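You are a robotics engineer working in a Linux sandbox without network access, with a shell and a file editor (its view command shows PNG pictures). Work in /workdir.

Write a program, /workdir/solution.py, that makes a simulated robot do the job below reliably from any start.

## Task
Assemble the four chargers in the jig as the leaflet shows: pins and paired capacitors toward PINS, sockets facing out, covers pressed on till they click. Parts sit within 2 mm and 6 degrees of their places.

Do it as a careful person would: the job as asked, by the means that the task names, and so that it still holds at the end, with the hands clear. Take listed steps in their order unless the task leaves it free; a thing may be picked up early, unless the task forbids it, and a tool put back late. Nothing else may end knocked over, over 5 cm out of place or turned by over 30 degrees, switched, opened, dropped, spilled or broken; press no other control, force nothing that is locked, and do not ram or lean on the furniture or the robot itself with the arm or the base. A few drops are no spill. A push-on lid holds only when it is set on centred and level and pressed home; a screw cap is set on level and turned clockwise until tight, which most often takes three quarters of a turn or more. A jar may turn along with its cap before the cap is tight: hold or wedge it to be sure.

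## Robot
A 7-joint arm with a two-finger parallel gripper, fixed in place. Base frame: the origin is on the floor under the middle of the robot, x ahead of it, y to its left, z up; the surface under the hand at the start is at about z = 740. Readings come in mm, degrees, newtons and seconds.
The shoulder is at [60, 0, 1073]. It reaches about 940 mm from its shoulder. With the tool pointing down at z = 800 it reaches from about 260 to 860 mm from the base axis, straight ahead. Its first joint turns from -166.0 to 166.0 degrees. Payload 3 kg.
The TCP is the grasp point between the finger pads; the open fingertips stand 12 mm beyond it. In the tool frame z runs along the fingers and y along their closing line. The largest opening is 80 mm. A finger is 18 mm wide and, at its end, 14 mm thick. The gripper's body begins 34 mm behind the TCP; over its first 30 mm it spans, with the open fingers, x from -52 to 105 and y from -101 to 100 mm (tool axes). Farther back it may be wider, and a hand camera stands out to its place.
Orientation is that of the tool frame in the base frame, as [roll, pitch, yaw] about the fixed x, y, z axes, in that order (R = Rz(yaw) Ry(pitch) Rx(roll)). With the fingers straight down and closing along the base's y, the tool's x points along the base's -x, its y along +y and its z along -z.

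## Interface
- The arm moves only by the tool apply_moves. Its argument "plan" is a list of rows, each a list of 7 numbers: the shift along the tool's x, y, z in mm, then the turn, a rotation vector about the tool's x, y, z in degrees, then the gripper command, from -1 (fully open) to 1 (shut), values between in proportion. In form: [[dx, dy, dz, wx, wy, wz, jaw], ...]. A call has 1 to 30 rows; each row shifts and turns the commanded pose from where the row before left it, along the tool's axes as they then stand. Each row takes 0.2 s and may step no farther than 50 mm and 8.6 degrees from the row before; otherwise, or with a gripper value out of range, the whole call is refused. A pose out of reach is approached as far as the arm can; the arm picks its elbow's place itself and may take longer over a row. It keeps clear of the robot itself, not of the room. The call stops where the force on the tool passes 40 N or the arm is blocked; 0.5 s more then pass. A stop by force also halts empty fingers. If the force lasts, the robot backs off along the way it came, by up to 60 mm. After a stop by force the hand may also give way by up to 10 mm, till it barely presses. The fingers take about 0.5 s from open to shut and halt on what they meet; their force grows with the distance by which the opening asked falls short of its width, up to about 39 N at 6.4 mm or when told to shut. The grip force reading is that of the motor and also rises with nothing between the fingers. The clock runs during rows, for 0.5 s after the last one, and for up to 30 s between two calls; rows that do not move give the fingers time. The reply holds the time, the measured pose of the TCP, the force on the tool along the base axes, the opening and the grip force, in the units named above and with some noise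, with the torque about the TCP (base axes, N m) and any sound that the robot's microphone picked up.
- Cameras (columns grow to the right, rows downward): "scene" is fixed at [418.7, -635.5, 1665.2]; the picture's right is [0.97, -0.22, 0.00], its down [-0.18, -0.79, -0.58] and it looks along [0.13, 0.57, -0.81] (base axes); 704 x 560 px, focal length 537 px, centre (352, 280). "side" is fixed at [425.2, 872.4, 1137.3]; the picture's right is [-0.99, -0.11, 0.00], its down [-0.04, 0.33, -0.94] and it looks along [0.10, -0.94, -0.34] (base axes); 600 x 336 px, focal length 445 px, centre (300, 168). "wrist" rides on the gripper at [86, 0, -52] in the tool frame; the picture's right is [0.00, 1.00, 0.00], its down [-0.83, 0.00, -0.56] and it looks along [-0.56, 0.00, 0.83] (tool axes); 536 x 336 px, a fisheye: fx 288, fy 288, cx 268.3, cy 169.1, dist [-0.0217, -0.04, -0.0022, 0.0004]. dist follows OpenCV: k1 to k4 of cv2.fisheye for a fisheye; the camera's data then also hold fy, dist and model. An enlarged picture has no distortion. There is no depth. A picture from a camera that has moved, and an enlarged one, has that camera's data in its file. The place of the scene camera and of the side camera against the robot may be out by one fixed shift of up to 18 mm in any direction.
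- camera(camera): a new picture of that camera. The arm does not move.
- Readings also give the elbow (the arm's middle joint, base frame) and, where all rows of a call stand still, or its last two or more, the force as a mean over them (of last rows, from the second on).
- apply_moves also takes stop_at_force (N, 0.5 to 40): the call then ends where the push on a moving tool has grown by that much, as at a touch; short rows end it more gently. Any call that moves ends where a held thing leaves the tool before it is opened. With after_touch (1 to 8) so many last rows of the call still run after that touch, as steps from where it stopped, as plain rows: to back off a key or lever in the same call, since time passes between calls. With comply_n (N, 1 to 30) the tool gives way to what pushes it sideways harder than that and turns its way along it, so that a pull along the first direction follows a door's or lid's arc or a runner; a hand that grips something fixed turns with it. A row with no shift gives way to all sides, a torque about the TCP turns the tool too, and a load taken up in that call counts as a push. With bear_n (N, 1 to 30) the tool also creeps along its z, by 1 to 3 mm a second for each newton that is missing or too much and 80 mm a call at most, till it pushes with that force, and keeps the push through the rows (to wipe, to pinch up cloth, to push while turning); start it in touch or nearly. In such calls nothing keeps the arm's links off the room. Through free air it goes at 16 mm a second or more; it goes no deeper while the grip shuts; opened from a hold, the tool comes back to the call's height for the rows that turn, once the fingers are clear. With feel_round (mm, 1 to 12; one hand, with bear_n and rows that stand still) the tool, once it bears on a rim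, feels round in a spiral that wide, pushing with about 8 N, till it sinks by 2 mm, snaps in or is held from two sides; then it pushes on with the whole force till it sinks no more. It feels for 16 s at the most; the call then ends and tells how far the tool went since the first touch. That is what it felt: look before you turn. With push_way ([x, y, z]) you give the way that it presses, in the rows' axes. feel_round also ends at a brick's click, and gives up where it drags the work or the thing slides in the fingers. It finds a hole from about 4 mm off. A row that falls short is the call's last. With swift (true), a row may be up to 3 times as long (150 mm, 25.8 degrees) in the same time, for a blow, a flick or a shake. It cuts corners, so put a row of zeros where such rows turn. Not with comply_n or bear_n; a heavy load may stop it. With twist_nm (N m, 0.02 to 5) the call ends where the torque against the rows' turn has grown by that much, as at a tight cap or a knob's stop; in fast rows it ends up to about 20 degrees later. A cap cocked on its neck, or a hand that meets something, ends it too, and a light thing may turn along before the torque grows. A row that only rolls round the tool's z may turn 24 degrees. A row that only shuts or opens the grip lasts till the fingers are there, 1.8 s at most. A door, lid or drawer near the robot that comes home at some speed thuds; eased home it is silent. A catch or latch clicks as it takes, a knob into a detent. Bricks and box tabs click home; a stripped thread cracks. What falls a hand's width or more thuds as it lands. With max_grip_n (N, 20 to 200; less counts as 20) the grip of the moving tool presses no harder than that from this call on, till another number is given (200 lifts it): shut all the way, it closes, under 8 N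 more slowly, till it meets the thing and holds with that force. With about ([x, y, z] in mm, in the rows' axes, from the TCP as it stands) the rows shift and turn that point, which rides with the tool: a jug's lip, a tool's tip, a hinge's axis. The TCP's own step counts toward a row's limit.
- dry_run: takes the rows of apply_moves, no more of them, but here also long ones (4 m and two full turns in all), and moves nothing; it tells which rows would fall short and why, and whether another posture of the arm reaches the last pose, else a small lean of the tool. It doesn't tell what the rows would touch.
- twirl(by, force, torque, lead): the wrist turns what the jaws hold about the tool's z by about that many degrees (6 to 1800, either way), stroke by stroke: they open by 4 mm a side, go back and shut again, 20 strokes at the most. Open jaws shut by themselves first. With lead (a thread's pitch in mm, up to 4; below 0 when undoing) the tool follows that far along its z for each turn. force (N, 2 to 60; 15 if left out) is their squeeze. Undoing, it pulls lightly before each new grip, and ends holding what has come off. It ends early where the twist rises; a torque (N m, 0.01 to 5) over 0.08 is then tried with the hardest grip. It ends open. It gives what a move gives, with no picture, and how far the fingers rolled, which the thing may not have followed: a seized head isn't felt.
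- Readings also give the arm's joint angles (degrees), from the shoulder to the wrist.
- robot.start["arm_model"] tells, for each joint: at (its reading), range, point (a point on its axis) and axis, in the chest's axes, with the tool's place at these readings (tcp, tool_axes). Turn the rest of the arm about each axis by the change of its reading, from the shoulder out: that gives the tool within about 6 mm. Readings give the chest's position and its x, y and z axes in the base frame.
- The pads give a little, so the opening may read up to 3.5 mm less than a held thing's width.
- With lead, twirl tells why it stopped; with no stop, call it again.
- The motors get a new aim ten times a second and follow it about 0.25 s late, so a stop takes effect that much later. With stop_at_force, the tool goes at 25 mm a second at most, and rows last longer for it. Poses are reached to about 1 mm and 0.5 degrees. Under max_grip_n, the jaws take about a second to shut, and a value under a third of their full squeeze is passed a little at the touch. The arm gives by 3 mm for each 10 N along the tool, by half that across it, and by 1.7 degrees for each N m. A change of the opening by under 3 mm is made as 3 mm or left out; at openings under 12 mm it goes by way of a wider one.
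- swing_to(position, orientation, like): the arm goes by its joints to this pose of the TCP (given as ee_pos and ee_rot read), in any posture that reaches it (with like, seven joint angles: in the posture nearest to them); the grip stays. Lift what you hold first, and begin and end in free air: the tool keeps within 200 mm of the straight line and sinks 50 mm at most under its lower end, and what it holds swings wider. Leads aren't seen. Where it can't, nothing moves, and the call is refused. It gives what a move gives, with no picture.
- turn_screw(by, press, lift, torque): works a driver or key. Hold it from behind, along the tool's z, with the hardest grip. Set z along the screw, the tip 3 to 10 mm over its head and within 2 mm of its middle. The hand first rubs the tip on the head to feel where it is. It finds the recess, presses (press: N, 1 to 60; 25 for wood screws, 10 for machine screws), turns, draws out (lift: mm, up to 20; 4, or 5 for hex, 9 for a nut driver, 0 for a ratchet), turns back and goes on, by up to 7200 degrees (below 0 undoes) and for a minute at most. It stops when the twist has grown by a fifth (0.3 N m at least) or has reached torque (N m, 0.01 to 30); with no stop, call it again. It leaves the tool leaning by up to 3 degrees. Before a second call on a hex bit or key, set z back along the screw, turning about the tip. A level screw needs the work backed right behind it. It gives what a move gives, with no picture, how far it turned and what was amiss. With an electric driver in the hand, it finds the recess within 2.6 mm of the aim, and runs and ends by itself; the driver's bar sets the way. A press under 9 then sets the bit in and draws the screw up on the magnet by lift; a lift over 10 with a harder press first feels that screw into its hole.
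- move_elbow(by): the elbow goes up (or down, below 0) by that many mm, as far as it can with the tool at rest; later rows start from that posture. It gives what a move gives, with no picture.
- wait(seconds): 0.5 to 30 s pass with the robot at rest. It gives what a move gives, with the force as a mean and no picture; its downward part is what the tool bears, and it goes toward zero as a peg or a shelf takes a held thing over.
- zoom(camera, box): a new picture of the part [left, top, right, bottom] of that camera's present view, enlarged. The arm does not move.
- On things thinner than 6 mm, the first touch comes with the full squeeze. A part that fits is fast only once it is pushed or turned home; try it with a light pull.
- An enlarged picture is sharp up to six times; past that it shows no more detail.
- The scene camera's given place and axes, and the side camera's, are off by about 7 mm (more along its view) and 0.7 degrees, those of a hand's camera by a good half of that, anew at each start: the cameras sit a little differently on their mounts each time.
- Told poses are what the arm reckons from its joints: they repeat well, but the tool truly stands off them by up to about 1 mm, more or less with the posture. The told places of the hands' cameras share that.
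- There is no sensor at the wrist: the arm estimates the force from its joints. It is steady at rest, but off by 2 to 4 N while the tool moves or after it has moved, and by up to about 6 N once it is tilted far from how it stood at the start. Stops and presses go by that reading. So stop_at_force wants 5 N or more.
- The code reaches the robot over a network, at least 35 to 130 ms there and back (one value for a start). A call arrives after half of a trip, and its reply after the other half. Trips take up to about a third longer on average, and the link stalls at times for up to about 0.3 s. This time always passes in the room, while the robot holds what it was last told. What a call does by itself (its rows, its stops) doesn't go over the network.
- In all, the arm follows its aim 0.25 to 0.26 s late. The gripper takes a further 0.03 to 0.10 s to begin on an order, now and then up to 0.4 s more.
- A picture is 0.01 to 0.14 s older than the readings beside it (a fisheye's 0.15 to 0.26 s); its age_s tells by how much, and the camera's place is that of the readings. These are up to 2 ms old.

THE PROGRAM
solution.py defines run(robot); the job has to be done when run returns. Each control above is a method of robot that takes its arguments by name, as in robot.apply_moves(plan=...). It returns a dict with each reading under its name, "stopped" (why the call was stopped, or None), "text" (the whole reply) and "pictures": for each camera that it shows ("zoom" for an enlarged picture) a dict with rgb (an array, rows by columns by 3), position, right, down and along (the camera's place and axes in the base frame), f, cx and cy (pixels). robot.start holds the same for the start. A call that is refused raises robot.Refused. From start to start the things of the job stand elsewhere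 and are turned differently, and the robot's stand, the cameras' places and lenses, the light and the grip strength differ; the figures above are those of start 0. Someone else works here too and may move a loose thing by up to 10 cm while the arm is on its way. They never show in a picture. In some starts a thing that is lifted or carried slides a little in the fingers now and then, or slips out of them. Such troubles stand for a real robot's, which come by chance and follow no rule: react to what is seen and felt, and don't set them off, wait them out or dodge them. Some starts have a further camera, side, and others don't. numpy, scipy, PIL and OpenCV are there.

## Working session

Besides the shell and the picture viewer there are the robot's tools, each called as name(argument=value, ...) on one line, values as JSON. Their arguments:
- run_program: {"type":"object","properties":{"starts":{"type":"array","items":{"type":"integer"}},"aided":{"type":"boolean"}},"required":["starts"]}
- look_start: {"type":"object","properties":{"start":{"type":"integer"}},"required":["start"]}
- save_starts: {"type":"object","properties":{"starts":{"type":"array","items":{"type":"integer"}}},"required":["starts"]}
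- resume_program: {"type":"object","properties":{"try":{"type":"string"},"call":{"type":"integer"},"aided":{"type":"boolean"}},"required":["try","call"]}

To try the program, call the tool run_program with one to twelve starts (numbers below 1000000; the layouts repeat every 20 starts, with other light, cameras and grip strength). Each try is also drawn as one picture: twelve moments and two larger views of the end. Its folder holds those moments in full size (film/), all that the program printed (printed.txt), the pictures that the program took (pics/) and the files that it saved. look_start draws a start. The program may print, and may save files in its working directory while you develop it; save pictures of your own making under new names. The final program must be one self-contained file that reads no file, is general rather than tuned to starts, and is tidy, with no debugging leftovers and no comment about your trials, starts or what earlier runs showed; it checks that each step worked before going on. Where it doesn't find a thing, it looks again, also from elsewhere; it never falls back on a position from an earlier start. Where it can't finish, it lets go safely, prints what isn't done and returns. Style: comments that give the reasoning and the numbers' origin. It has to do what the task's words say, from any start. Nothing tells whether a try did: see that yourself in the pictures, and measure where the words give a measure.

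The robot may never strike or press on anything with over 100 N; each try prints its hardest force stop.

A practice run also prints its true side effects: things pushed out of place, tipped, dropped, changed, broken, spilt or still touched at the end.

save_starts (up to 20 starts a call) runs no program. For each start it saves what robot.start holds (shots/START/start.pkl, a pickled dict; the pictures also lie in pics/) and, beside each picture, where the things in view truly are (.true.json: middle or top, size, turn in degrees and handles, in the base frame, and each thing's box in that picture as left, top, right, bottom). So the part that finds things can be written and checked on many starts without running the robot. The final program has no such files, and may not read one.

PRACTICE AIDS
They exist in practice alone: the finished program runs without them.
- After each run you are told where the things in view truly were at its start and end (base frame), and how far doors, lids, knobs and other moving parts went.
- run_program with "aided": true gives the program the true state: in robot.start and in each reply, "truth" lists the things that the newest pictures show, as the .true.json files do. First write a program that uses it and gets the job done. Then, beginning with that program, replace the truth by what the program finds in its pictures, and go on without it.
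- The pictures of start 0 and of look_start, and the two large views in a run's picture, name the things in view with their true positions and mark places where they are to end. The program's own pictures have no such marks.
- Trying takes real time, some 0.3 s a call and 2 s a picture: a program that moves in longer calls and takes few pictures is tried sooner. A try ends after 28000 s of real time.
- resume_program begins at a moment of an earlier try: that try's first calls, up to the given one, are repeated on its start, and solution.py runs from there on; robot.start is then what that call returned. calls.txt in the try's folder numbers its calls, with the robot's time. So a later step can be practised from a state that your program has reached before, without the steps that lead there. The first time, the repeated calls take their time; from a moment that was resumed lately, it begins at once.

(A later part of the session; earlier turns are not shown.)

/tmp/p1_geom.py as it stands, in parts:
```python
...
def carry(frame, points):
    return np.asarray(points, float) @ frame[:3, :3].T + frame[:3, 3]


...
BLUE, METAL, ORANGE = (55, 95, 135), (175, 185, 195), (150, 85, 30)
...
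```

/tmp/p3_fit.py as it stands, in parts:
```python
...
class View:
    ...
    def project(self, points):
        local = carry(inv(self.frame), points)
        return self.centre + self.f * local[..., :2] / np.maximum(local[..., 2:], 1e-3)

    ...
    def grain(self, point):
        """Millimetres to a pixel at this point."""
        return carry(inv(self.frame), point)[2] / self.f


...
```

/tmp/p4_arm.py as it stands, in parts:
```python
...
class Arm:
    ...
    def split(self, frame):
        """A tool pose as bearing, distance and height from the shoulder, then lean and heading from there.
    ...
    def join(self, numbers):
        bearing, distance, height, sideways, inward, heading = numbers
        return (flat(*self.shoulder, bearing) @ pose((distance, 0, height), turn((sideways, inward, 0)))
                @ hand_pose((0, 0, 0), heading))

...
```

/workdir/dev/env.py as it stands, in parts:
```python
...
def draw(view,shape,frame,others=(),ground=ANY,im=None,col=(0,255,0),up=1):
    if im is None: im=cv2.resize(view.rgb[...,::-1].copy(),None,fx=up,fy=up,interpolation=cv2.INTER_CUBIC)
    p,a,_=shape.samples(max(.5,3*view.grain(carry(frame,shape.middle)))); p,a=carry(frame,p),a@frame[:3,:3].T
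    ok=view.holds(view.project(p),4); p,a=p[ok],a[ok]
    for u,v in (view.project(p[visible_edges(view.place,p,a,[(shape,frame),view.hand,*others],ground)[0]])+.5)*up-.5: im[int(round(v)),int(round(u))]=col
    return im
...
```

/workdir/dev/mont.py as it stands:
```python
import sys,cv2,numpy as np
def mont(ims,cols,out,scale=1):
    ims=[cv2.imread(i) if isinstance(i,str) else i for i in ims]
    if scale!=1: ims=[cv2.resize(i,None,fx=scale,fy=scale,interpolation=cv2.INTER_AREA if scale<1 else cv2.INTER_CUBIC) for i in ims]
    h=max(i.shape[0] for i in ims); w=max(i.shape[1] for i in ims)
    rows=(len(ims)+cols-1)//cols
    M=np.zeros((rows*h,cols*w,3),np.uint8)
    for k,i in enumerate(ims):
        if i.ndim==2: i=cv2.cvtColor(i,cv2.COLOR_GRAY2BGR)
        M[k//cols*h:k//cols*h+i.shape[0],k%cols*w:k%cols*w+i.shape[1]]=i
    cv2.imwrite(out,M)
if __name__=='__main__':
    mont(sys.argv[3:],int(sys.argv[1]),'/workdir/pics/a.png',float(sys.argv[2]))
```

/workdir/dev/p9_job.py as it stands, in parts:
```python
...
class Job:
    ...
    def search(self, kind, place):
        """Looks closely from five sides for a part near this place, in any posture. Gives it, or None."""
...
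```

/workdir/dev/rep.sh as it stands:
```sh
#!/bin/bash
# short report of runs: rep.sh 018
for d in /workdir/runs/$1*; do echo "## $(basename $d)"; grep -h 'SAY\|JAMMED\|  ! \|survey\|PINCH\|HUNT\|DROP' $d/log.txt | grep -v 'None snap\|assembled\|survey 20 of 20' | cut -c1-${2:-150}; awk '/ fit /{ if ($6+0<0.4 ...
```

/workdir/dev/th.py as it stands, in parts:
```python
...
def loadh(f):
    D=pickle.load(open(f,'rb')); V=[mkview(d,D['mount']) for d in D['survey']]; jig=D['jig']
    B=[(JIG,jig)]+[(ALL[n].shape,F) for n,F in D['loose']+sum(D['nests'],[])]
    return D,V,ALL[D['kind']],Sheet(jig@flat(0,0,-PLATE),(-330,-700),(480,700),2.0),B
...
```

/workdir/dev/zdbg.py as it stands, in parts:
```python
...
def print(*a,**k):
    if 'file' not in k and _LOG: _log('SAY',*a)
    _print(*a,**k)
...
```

View /workdir/pics/a.png

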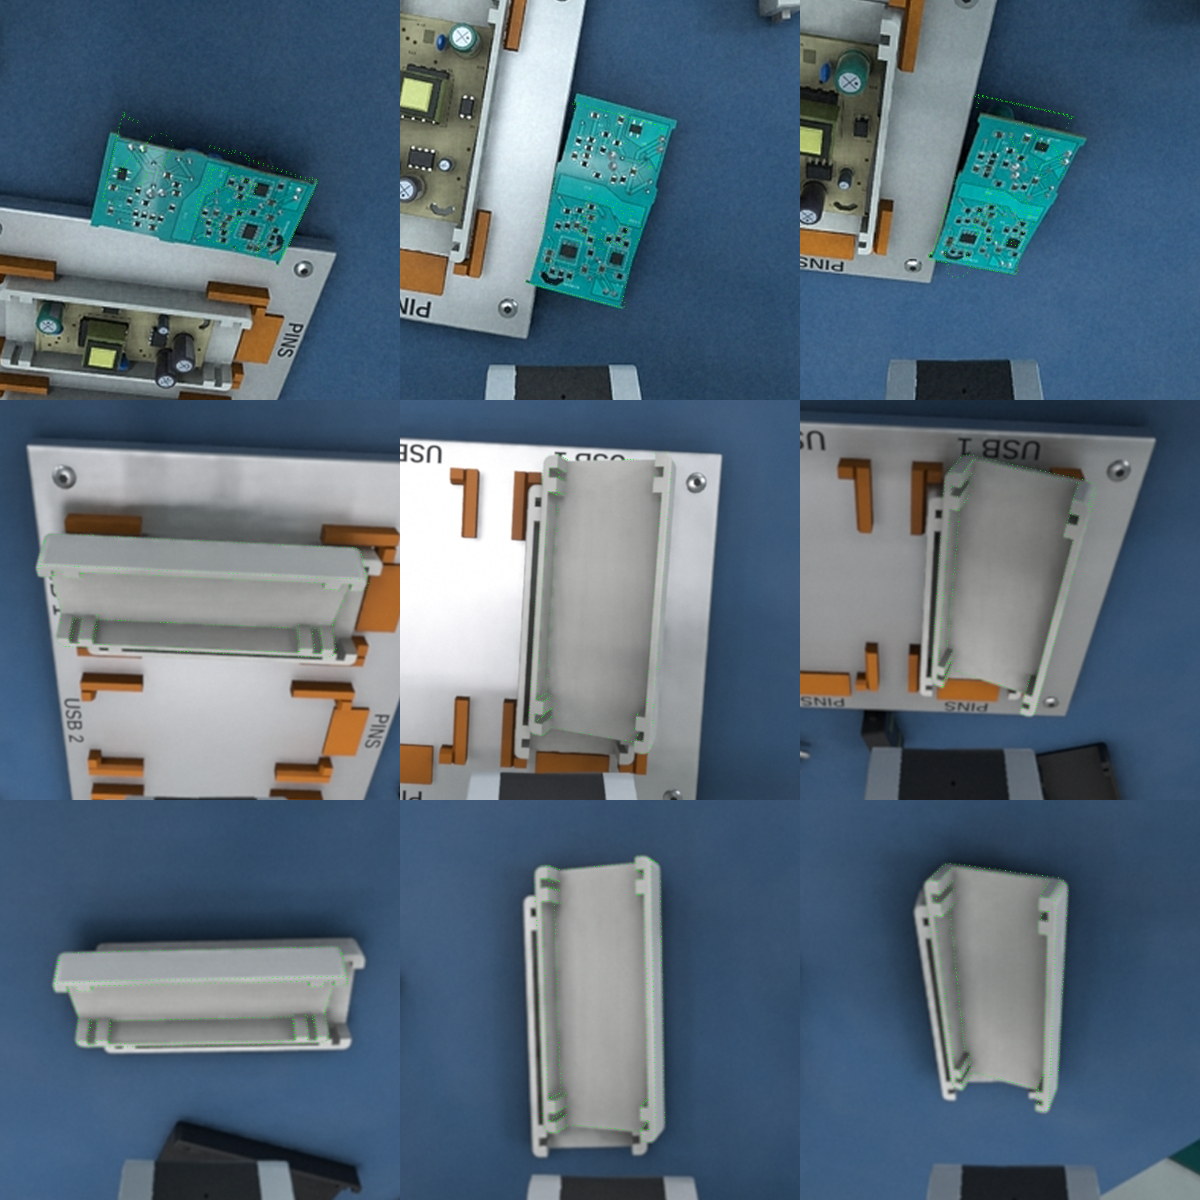

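```bash
cd /workdir/dev; ./rep.sh 026_start115 140 | grep -v 'the arm was stopped\|force on the tool changed' | sed -n 1,36p; cat > hv.py <<'E'
from th import *
ims=[]; size=int(os.environ.get('S',300)); R=float(os.environ.get('R',60)); N=int(os.environ.get('N',3))
for a in sys.argv[1:]:
    run,n=a.split(':'); D,V,kind,sheet,B=loadh(glob.glob(f'/workdir/runs/{run}*/hunt{n}.pkl')[0]); F=D['found']
    P=D['at'][:3,3] if F is None else carry(F,kind.shape.middle)
    for v in (V+V)[:N]:
        im=draw(v,kind.shape,F,B,BLUE,up=2) if F is not None else cv2.resize(v.rgb[...,::-1],None,fx=2,fy=2); c=v.project(P)*2+.5; h=2*(R if F is not None else 100)/v.grain(P)
        ims.append(cv2.warpAffine(im,np.array([[size/2/h,0,size/2-c[0]*size/2/h],[0,size/2/h,size/2-c[1]*size/2/h]]),(size,size),flags=cv2.INTER_AREA))
mont(ims,int(os.environ.get('C',N)),'/workdir/pics/a.png')
E
N=4 R=45 python3 hv.py 026_start115:12
```

```text
## 026_start115
[60 102] SAY Nest 1: the white shell is not where it was.
[71 126] HUNT 1 white shell 5 views ('off', array([65., 54., -3.]), 'up', array([0., 0., 1.])) 0.89 64s
[80 166]   ! DROP forced   0.0 [598. 105. 791.]
[98 204] HUNT 2 white shell 5 views ('off', array([ 5., -7.,  7.]), 'up', array([-0.07,  0.17,  0.98])) 0.86 18s
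[177 326]   ! DROP forced   0.0 [ 664. -190.  803.]
[194 359] HUNT 3 black shell 5 views ('off', array([ 7., 12., 17.]), 'up', array([-0.09, -0.21,  0.97])) 0.73 22s
[196 393]  PINCH [ 682. -149.  767.] price 18 at [ 1. -2. 16.] line -1 pitch 0 roll 0 w 48
[243 464]   ! DROP forced   0.0 [593. -65. 794.]
[260 496] HUNT 4 board 5 views ('off', array([-1., -0., 12.]), 'up', array([0.01, 0.04, 1.  ])) 0.59 47s
[277 548]   ! DROP forced   0.0 [ 592. -137.  789.]
[294 581] HUNT 5 board 5 views ('off', array([ 0., -1., 12.]), 'up', array([0.  , 0.02, 1.  ])) 0.63 16s
[304 608]   ! DROP forced   0.0 [ 592. -209.  808.]
[321 644] HUNT 6 board 5 views ('off', array([-14., -26.,  12.]), 'up', array([-0.,  0.,  1.])) 0.76 18s
[323 678]  PINCH [ 711. -563.  750.] price 27 at [-35.  13.  23.] line -45 pitch 18 roll 0 w 9
[343 717]   ! DROP forced   0.0 [ 591. -282.  809.]
[361 757] HUNT 7 board 5 views ('off', array([  3., -40.,   6.]), 'up', array([-0.  , -0.3 ,  0.95])) 0.76 25s
[401 827]   ! DROP forced   0.0 [646. -62. 789.]
[418 860] HUNT 8 flat pin block 5 views ('off', array([-0., -1., 12.]), 'up', array([ 0.02, -0.  ,  1.  ])) 0.85 29s
[428 900]   ! DROP forced   0.0 [ 636. -130.  814.]
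[446 942] HUNT 9 flat pin block 5 views ('off', array([ 4., -1., 28.]), 'up', array([-0.63,  0.77,  0.06])) 0.76 108s
[449 983]  PINCH [ 619. -123.  778.] price 32 at [10.  4. 16.] line 14 pitch -24 roll -12 w 38
[493 1048]   ! DROP forced   0.0 [ 645. -206.  810.]
[508 1086] HUNT 10 round pin block 4 views ('off', array([ 9., -5.,  3.]), 'up', array([0.35, 0.01, 0.94])) 0.72 37s
[534 1155]  PINCH [ 803. -156.  749.] price 16 at [ 9.  1. 22.] line -90 pitch -12 roll 0 w 31
[542 1165]   ! DROP forced   0.0 [728.  45. 794.]
[556 1193] HUNT 11 round pin block 4 views ('off', array([11., -7., -1.]), 'up', array([-0.01, -0.01,  1.  ])) 0.76 13s
[590 1264]   ! DROP forced   0.0 [ 577. -115.  812.]
[607 1298] HUNT 12 white socket block 5 views ('off', array([ 12., -31.,  21.]), 'up', array([-0.  , -0.51, -0.86])) 0.86 25s
[607 1298] SAY Nest 1: the white socket block cannot be reached.
[623 1361] HUNT 13 white socket block 5 views ('off', array([ 0., -0., 21.]), 'up', array([ 0.  , -0.51, -0.86])) 0.84 20s
[623 1361] SAY Nest 1: the white socket block cannot be reached.
[639 1423] HUNT 14 white socket block 5 views ('off', array([-0., -0., 21.]), 'up', array([ 0.  , -0.51, -0.86])) 0.84 15s
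[639 1423] SAY Nest 1: the white socket block cannot be reached.
[655 1486] HUNT 15 white socket block 5 views ('off', array([-0., -0., 21.]), 'up', array([ 0.  , -0.52, -0.86])) 0.84 14s
[655 1486] SAY Nest 1: the white socket block cannot be reached.
```

View /workdir/pics/a.png

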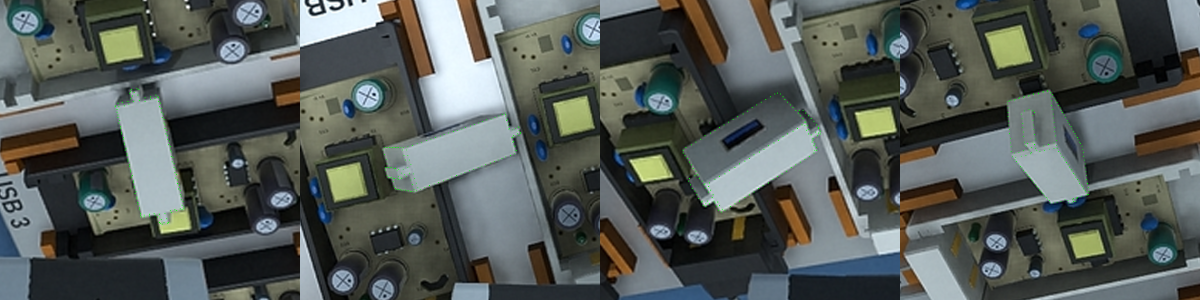

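```bash
cd /workdir/runs; grep -n '== \|SAY\|DROP\|HUNT' 026_start115/log.txt | tail -42 | head -22 | cut -c1-150; L=$(grep -n '==  black cover 4' 026_start115/log.txt | cut -d: -f1); sed -n "$L,+75p" 026_start115/log.txt | grep -v 'camera_error\|steered' | cut -c1-130
```

```text
278:[740 1882] HUNT 21 white socket block 5 views ('off', array([ 0.,  0., 21.]), 'up', array([ 0.  , -0.51, -0.86])) 0.85 15s
279:[740 1882] SAY Nest 2: the white socket block cannot be reached.
280:[752 1941] HUNT 22 white socket block 5 views ('off', array([-0., -0., 21.]), 'up', array([-0.  , -0.51, -0.86])) 0.84 18s
281:[752 1941] SAY Nest 2: the white socket block cannot be reached.
282:[764 2000] HUNT 23 white socket block 5 views ('off', array([-0.,  0., 21.]), 'up', array([-0.  , -0.51, -0.86])) 0.86 16s
283:[764 2000] SAY Nest 2: the white socket block cannot be reached.
284:[776 2059] HUNT 24 white socket block 5 views ('off', array([ 0.,  0., 21.]), 'up', array([ 0.  , -0.51, -0.86])) 0.84 17s
285:[776 2059] SAY Nest 2: the white socket block cannot be reached.
286:[788 2119] HUNT 25 white socket block 5 views ('off', array([-0.,  0., 21.]), 'up', array([-0.  , -0.51, -0.86])) 0.84 29s
287:[788 2119] SAY Nest 2: the white socket block cannot be reached.
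288:[789 2150] ==  black socket block 3
308:[812 2182] ==  black socket block 4
314:[822 2200]   ! DROP forced   0.0 [691. 105. 784.]
315:[822 2203] SAY Nest 4: the arm was stopped: DROP forced.
316:[837 2234] HUNT 26 black socket block 4 views ('off', array([-32., -21.,  -4.]), 'up', array([-0.07, -1.  , -0.  ])) 0.82 15s
341:[873 2326] ==  black cover 3
381:[918 2416]   ! DROP forced   0.0 [700.  73. 786.]
382:[918 2422] SAY Nest 3: the arm was stopped: DROP forced.
383:[935 2453] HUNT 27 black cover 5 views ('off', array([11., 27., -3.]), 'up', array([0.  , 0.01, 1.  ])) 0.78 17s
545:[1127 2833] SAY Nest 3: the black cover would not go in.
546:[1143 2863] HUNT 28 black cover 5 views ('off', array([ 2., -1., -3.]), 'up', array([0.  , 0.01, 1.  ])) 0.79 17s
583:[1188 2963] ==  black cover 4
[1188 2963] ==  black cover 4
[1190 2967]    fit 226 inspect 0.73 | -0.3 -0.6 -0.8 0.0 -0.0 0.2
[1190 2967]  grip [ 700. -496.  746.] price 4 at [-2.  0. 19.] line 0 pitch -12 roll -0 w 46
[1195 2973]   picked w 45.4
[1198 2975]   ! DROP forced   0.0 [ 615. -299.  809.]
[1198 2978] SAY Nest 4: the arm was stopped: DROP forced.
[1212 3005] HUNT 29 black cover 4 views None 0.68 70s
[1228 3055]     mv go z 966.4 err [ 0.3 -0.5 -2. ] 0.1 F [0.2, -1.3, 1.3] 0.0
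[1240 3070]     mv go z 976.2 err [-1.4  0.6  1.5] 0.3 F [0.3, 1.7, -0.8] 0.0
[1249 3077]     mv go z 973.6 err [ 1.5 -0.8 -1.2] 0.2 F [-0.8, 0.0, -0.4] 0.0
[1254 3079] survey 4 of 5 ['white socket block']
[1257 3096]    fit 227 inspect 0.56 | -2.1 -0.1 0.4 0.0 -0.0 0.0
[1257 3096]  grip [ 633. -394.  743.] price 0 at [ 0.  0. 18.] line 0 pitch 0 roll 0 w 46
[1262 3103]   picked w 45.1
[1265 3109]    fit 228 line_up_hold 0.60 | -2.2 -0.7 -2.6 -0.1 0.0 -0.1
[1267 3111]    fit 231 line_up_hold 0.60 | 1.7 -0.2 0.1 -0.0 0.2 0.0
[1272 3117]     mv lower z 789.5 err [-0.  -0.   0.3] 0.2 F [-0.7, 0.2, 0.7] 45.1
[1273 3118]     mv lower z 786.6 err [-0.1  0.2 -0.1] 0.1 F [-1.1, 0.1, 1.3] 45.1
[1274 3120]     mv lower z 785.1 err [0.4 0.1 3.2] 0.3 F [-1.4, 0.6, 7.3] 45.1
[1274 3120]  JAMMED [ 0.2 -0.3  5.2]
[1278 3126]    fit 234 line_up_hold 0.60 | -2.0 0.1 0.2 0.0 0.1 0.0
[1280 3128]    fit 237 line_up_hold 0.59 | 1.0 0.1 -0.1 0.0 -0.1 -0.0
[1285 3134]     mv lower z 788.4 err [ 0.2  0.6 -0.7] 0.2 F [-1.1, -0.2, 1.3] 45.1
[1286 3135]     mv lower z 786.5 err [-0.1  0.6 -0.1] 0.2 F [-1.4, 0.1, 1.0] 45.1
[1287 3137]     mv lower z 784.8 err [0.4 0.4 3. ] 0.2 F [-2.6, 1.5, 7.4] 45.1
[1288 3153]     mv lower z 784.7 err [-0.1 -2.9  2.9] 0.7 F [3.1, 0.1, 7.3] 45.1
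[1288 3153]  JAMMED [-0.1 -3.2  4.9]
[1289 3155]     mv go z 803.8 err [-1.5  0.7 -4.2] 0.7 F [0.5, -0.4, -1.1] 45.1
[1292 3160]    fit 240 line_up_hold 0.60 | 0.1 -0.1 0.1 0.1 0.2 0.0
[1294 3162]    fit 243 line_up_hold 0.58 | 0.1 0.1 -0.2 0.1 0.0 -0.1
[1299 3168]     mv lower z 789.0 err [0.9 0.1 0. ] 0.3 F [-0.3, -0.3, -0.7] 45.1
[1300 3169]     mv lower z 786.3 err [ 0.7 -0.1 -0.2] 0.2 F [-0.2, -0.5, 0.1] 45.1
[1301 3170]     mv lower z 784.8 err [ 1.3 -0.3  3.1] 0.3 F [-1.4, 0.2, 6.5] 45.1
[1302 3187]     mv lower z 784.9 err [ 1.  -3.   3.2] 0.5 F [2.3, 0.9, 7.5] 45.1
[1302 3187]  JAMMED [ 0.7 -3.2  4.9]
[1303 3189]     mv go z 803.4 err [-1.6  0.5 -4.8] 0.5 F [1.2, -0.2, -3.3] 45.1
[1306 3199]     mv set_down z 757.4 err [ 0.8 -0.5 -0.8] 0.3 F [0.5, -0.1, 0.3] 45.1
[1308 3202]  SET DOWN 381.5 -501.9 740.2 0.0 0.0 -20.2 pitch -0 roll 0
[1311 3207]    fit 246 inspect 0.50 | 1.1 0.7 -1.8 -0.0 0.0 0.3
[1311 3207]  grip [ 383. -502.  745.] price 0 at [ 0.  0. 18.] line 0 pitch 0 roll -0 w 46
[1316 3213]   picked w 45.1
[1319 3220]    fit 247 line_up_hold 0.61 | -1.5 -0.9 -4.4 -0.2 0.4 -0.1
[1321 3222]    fit 250 line_up_hold 0.57 | 0.8 0.3 0.3 0.1 0.1 0.0
[1326 3228]     mv lower z 791.6 err [ 0.6 -0.2  0.5] 0.1 F [0.8, 0.0, -0.8] 45.1
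[1327 3229]     mv lower z 788.9 err [ 0.6 -0.2  0.3] 0.1 F [0.8, -0.2, -0.4] 45.1
[1328 3230]     mv lower z 786.8 err [ 0.8 -0.3  3. ] 0.1 F [0.5, 0.3, 6.2] 45.1
[1328 3230]  JAMMED [ 0.3 -0.4  4.9]
[1332 3236]    fit 253 line_up_hold 0.59 | 0.4 -0.5 -0.2 -0.1 -0.1 0.0
[1334 3238]    fit 256 line_up_hold 0.60 | 0.4 0.3 0.1 0.1 0.1 -0.0
```

```bash
cd /workdir/runs/026_start115; sed -n '341,420p' log.txt | grep -v 'camera_error\|steered' | cut -c1-130 | head -48; sed -n '546,583p' log.txt | grep -v 'camera_error\|steered' | cut -c1-130 | tail -22; cd /workdir/dev; python3 -c "
from env import *
d='/workdir/runs/026_start115/'
fs=[glob.glob(d+p)[0] for p in ('f227*jpg','f228*jpg')]+sorted(glob.glob(d+'f1[3-6]*hold.jpg'))[::7][:2]; print(fs)
mont([cv2.resize(cv2.imread(f),(375,375),interpolation=cv2.INTER_AREA) for f in fs],4,'/workdir/pics/a.png')"
```

```text
[873 2326] ==  black cover 3
[875 2334]    fit 114 inspect 0.68 | 0.4 0.3 -1.5 -0.0 0.0 0.1
[875 2334]  grip [ 728. -369.  746.] price 0 at [ 0.  0. 18.] line 0 pitch 0 roll -0 w 46
[880 2341]   picked w 45.1
[883 2346]    fit 115 line_up_hold 0.77 | -0.7 0.7 1.0 -0.1 0.1 -0.1
[884 2348]     mv go z 798.5 err [-0.3 -0.3  3.1] 0.2 F [1.2, -0.8, 4.7] 45.1
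[885 2348]    fit 118 line_up_hold 0.79 | 0.0 -0.3 -0.6 -0.0 -0.0 -0.0
[886 2349]     mv go z 792.7 err [-0.5  0.4 -2.1] 0.2 F [0.8, -1.9, 1.9] 45.1
[890 2354]     mv lower z 791.7 err [ 0.7 -0.7  4.3] 0.2 F [0.4, 0.8, 9.9] 45.1
[890 2354]  JAMMED [ 0.4 -0.6 13.7]
[894 2359]    fit 121 line_up_hold 0.78 | -0.1 0.2 0.3 0.1 0.1 0.0
[896 2361]    fit 124 line_up_hold 0.80 | 0.0 -0.1 0.3 0.0 -0.0 -0.0
[900 2365]     mv go z 792.0 err [-0.2  0.1  2.6] 0.4 F [-1.2, 2.5, 6.9] 45.1
[901 2365]   ! stopped in row 6: the force on the tool changed by   45.1 [ 601. -207.  792.]
[901 2367]     mv lower z 791.7 err [0. 0. 0.] 0.0 F [-0.6, 0.9, 2.0] 45.1
[902 2384]     mv lower z 788.0 err [ 2.4 -1.  -3.7] 4.4 F [1.9, -0.9, 6.0] 45.1
[902 2384]  JAMMED [ 3.2 -1.5 10.8]
[903 2386]     mv go z 808.7 err [-1.6  0.3 -2.6] 0.3 F [1.1, 0.3, -0.9] 45.1
[906 2389]    fit 127 line_up_hold 0.77 | -0.1 -0.1 -0.3 -0.0 -0.1 0.0
[908 2391]    fit 130 line_up_hold 0.80 | 0.4 0.2 0.5 -0.0 0.0 0.0
[913 2397]     mv lower z 789.5 err [ 0.1 -0.7  3.2] 0.6 F [-1.1, -2.6, 9.3] 45.1
[914 2397]   ! stopped in row 2: it sank and bears again, or is h   45.1 [ 595. -214.  787.]
[914 2411]     mv lower z 786.9 err [0. 0. 0.] 0.0 F [2.8, -1.0, 0.8] 45.1
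[914 2411]  JAMMED [-4.1 -7.7 10. ]
[918 2416]   ! DROP forced   0.0 [700.  73. 786.]
[918 2422] SAY Nest 3: the arm was stopped: DROP forced.
[935 2453] HUNT 27 black cover 5 views ('off', array([11., 27., -3.]), 'up', array([0.  , 0.01, 1.  ])) 0.78 17s
[937 2477]  grip [701.  73. 747.] price 1 at [ 0.  0. 18.] line -0 pitch 0 roll -0 w 46
[942 2483]   picked w 45.1
[945 2490]    fit 133 line_up_hold 0.78 | -0.2 0.6 -0.6 0.3 -0.0 0.2
[947 2492]    fit 136 line_up_hold 0.80 | 0.1 0.1 0.7 0.1 -0.0 -0.0
[951 2496]     mv go z 791.4 err [ 1.  -1.3  1.6] 0.4 F [0.7, -1.0, 5.1] 45.1
[952 2498]     mv lower z 790.6 err [ 1.5 -1.3  4.8] 0.2 F [0.3, -3.6, 13.7] 45.1
[952 2498]  JAMMED [ 0.7 -0.2 13. ]
[953 2499]     mv go z 807.0 err [-0.6  1.1 -2.1] 0.5 F [0.8, 0.9, -2.6] 45.1
[956 2504]    fit 139 line_up_hold 0.76 | 0.0 -0.2 -0.4 0.0 -0.0 0.0
[958 2506]    fit 142 line_up_hold 0.80 | -0.3 -0.0 0.4 -0.0 0.1 -0.2
[963 2511]   ! stopped in row 4: the force on the tool changed by   45.1 [ 601. -207.  790.]
[963 2512]     mv lower z 789.7 err [0. 0. 0.] 0.0 F [-0.2, 0.0, 2.8] 45.1
[964 2512]   ! stopped in row 2: it sank and bears again, or is h   45.1 [ 598. -213.  786.]
[964 2522]     mv lower z 785.6 err [0. 0. 0.] 0.0 F [3.1, -0.1, 0.7] 45.1
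[964 2522]  JAMMED [-2.4 -6.7  7.9]
[968 2528]    fit 145 line_up_hold 0.77 | 0.1 0.2 -0.1 0.0 0.0 0.0
[970 2530]    fit 148 line_up_hold 0.80 | 0.1 -0.3 -0.1 -0.1 0.0 -0.0
[974 2535]     mv go z 792.2 err [ 0.3 -0.4  2.1] 0.1 F [-1.5, -2.6, 4.7] 45.1
[975 2537]     mv lower z 788.7 err [ 0.5 -1.4  3. ] 0.5 F [0.1, -3.4, 11.9] 45.1
[976 2538]     mv lower z 787.9 err [ 0.6 -2.   4.7] 0.6 F [0.3, -4.2, 14.6] 45.1
[977 2547]     mv lower z 786.2 err [ -0.6 -10.1   3. ] 2.8 F [6.3, -1.2, 8.2] 45.1
[1143 2863] HUNT 28 black cover 5 views ('off', array([ 2., -1., -3.]), 'up', array([0.  , 0.01, 1.  ])) 0.79 17s
[1145 2887]  grip [703.  73. 747.] price 1 at [ 0.  0. 18.] line -0 pitch 0 roll -0 w 46
[1150 2893]   picked w 45.1
[1153 2900]    fit 208 line_up_hold 0.76 | -0.3 0.5 -0.2 0.3 -0.1 -0.0
[1155 2902]    fit 211 line_up_hold 0.80 | 0.2 -0.1 0.1 0.1 -0.0 -0.0
[1160 2909]     mv lower z 790.2 err [ 0.  -0.9  3.5] 0.4 F [-0.7, -2.9, 7.9] 45.1
[1160 2909]  JAMMED [ 0.1 -0.7 12.1]
[1164 2915]    fit 214 line_up_hold 0.78 | -0.1 0.2 0.3 0.1 0.0 0.0
[1166 2917]    fit 217 line_up_hold 0.81 | 0.2 -0.1 -0.5 -0.0 -0.0 0.0
[1171 2923]     mv lower z 789.6 err [-0.2 -1.   2.3] 0.3 F [-1.5, 0.3, 5.4] 45.1
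[1172 2923]   ! stopped in row 2: it sank and bears again, or is h   45.1 [ 602. -207.  783.]
[1172 2932]     mv lower z 782.6 err [0. 0. 0.] 0.0 F [-1.4, 1.9, 2.2] 45.1
[1172 2932]  JAMMED [ 2.6 -0.3  4.3]
[1176 2938]    fit 220 line_up_hold 0.78 | -0.4 -0.3 0.4 0.0 0.2 -0.1
[1178 2940]    fit 223 line_up_hold 0.80 | -0.2 0.0 0.0 0.0 0.0 0.0
[1183 2946]     mv lower z 789.6 err [ 0.6 -0.7  2.4] 0.4 F [-0.4, -1.7, 5.0] 45.1
[1184 2946]   ! stopped in row 2: it sank and bears again, or is h   45.1 [ 601. -205.  780.]
[1184 2956]     mv lower z 779.9 err [0. 0. 0.] 0.0 F [-0.2, -0.7, 1.6] 45.1
[1184 2956]  lowered [1.1 1.3 2. ]
[1185 2956]   ! None snap  45.1 [ 600. -206.  778.]
[1185 2958]     mv press z 778.4 err [ 0.7  0.4 11. ] 0.3 F [-7.9, 4.1, 24.7] 45.1
[1188 2963] ==  black cover 4
['/workdir/runs/026_start115/f227_inspect.jpg', '/workdir/runs/026_start115/f228_line_up_hold.jpg', '/workdir/runs/026_start115/f130_line_up_hold.jpg', '/workdir/runs/026_start115/f152_line_up_hold.jpg']
```

View /workdir/pics/a.png

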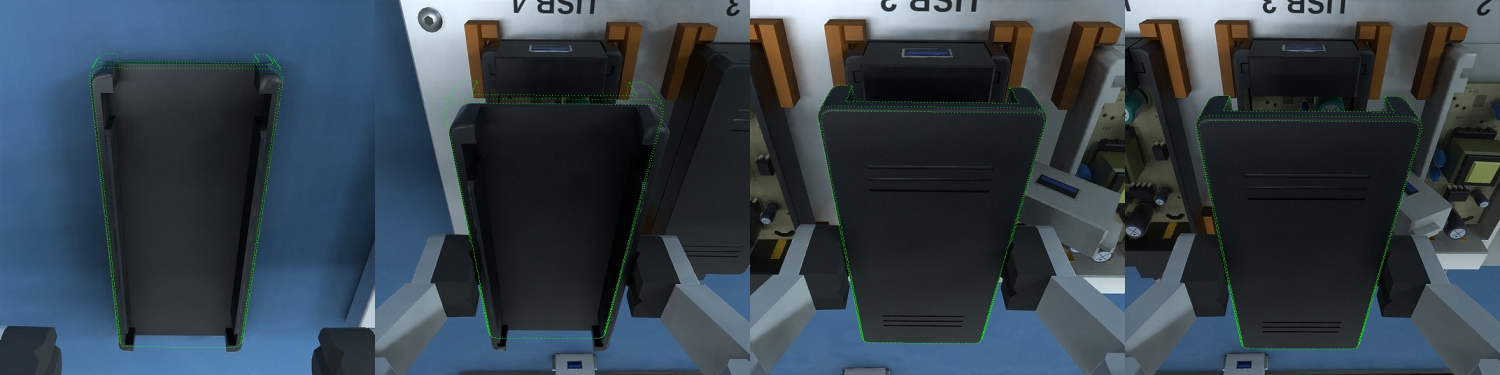

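```bash
cd /workdir/runs; python3 - <<'E'
import glob,re,collections,numpy as np
S=collections.defaultdict(list)
for d in glob.glob('025*')+glob.glob('026*'):
    kind=None
    for l in open(d+'/log.txt'):
        m=re.search(r'==  (.*) \d',l)
        if m: kind=m[1]
        m=re.search(r'fit \d+ (\S+) (\S+)',l)
        if m and kind and not(d.endswith('115') and kind=='black cover'): S[m[1],kind].append(float(m[2]))
for t in ('inspect','line_up_hold','release','camera_error'):
    print(t,'; '.join('%s %s'%(k.replace(' block',''),np.sort([x for x in v if x>.3])[[0,1,2]].tolist()+[round(float(np.median(v)),2)]) for (tt,k),v in S.items() if tt==t and len(v)>3))
E
```

```text
inspect white shell [0.32, 0.32, 0.33, 0.87]; black shell [0.69, 0.74, 0.74, 0.79]; board [0.66, 0.67, 0.67, 0.7]; flat pin [0.63, 0.64, 0.79, 0.84]; round pin [0.57, 0.58, 0.59, 0.62]; white socket [0.82, 0.82, 0.82, 0.86]; black socket [0.69, 0.74, 0.75, 0.81]; white cover [0.68, 0.69, 0.69, 0.69]; black cover [0.58, 0.61, 0.62, 0.66]
line_up_hold white shell [0.72, 0.72, 0.74, 0.78]; black shell [0.72, 0.72, 0.73, 0.77]; board [0.58, 0.58, 0.58, 0.63]; flat pin [0.64, 0.65, 0.65, 0.8]; round pin [0.59, 0.63, 0.64, 0.68]; white socket [0.71, 0.73, 0.73, 0.8]; black socket [0.64, 0.65, 0.65, 0.8]; white cover [0.63, 0.63, 0.64, 0.7]; black cover [0.74, 0.74, 0.75, 0.79]
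release white shell [0.78, 0.8, 0.82, 0.84]; black shell [0.72, 0.74, 0.75, 0.8]; board [0.54, 0.55, 0.56, 0.66]; flat pin [0.55, 0.64, 0.66, 0.71]; round pin [0.58, 0.6, 0.6, 0.65]; white socket [0.67, 0.69, 0.72, 0.8]; black socket [0.6, 0.62, 0.66, 0.77]
camera_error board [0.68, 0.69, 0.69, 0.72]; flat pin [0.79, 0.81, 0.83, 0.85]; round pin [0.6, 0.62, 0.62, 0.67]; white socket [0.76, 0.76, 0.77, 0.79]; black socket [0.63, 0.65, 0.65, 0.7]; white cover [0.76, 0.76, 0.78, 0.81]; black cover [0.67, 0.7, 0.71, 0.76]
```

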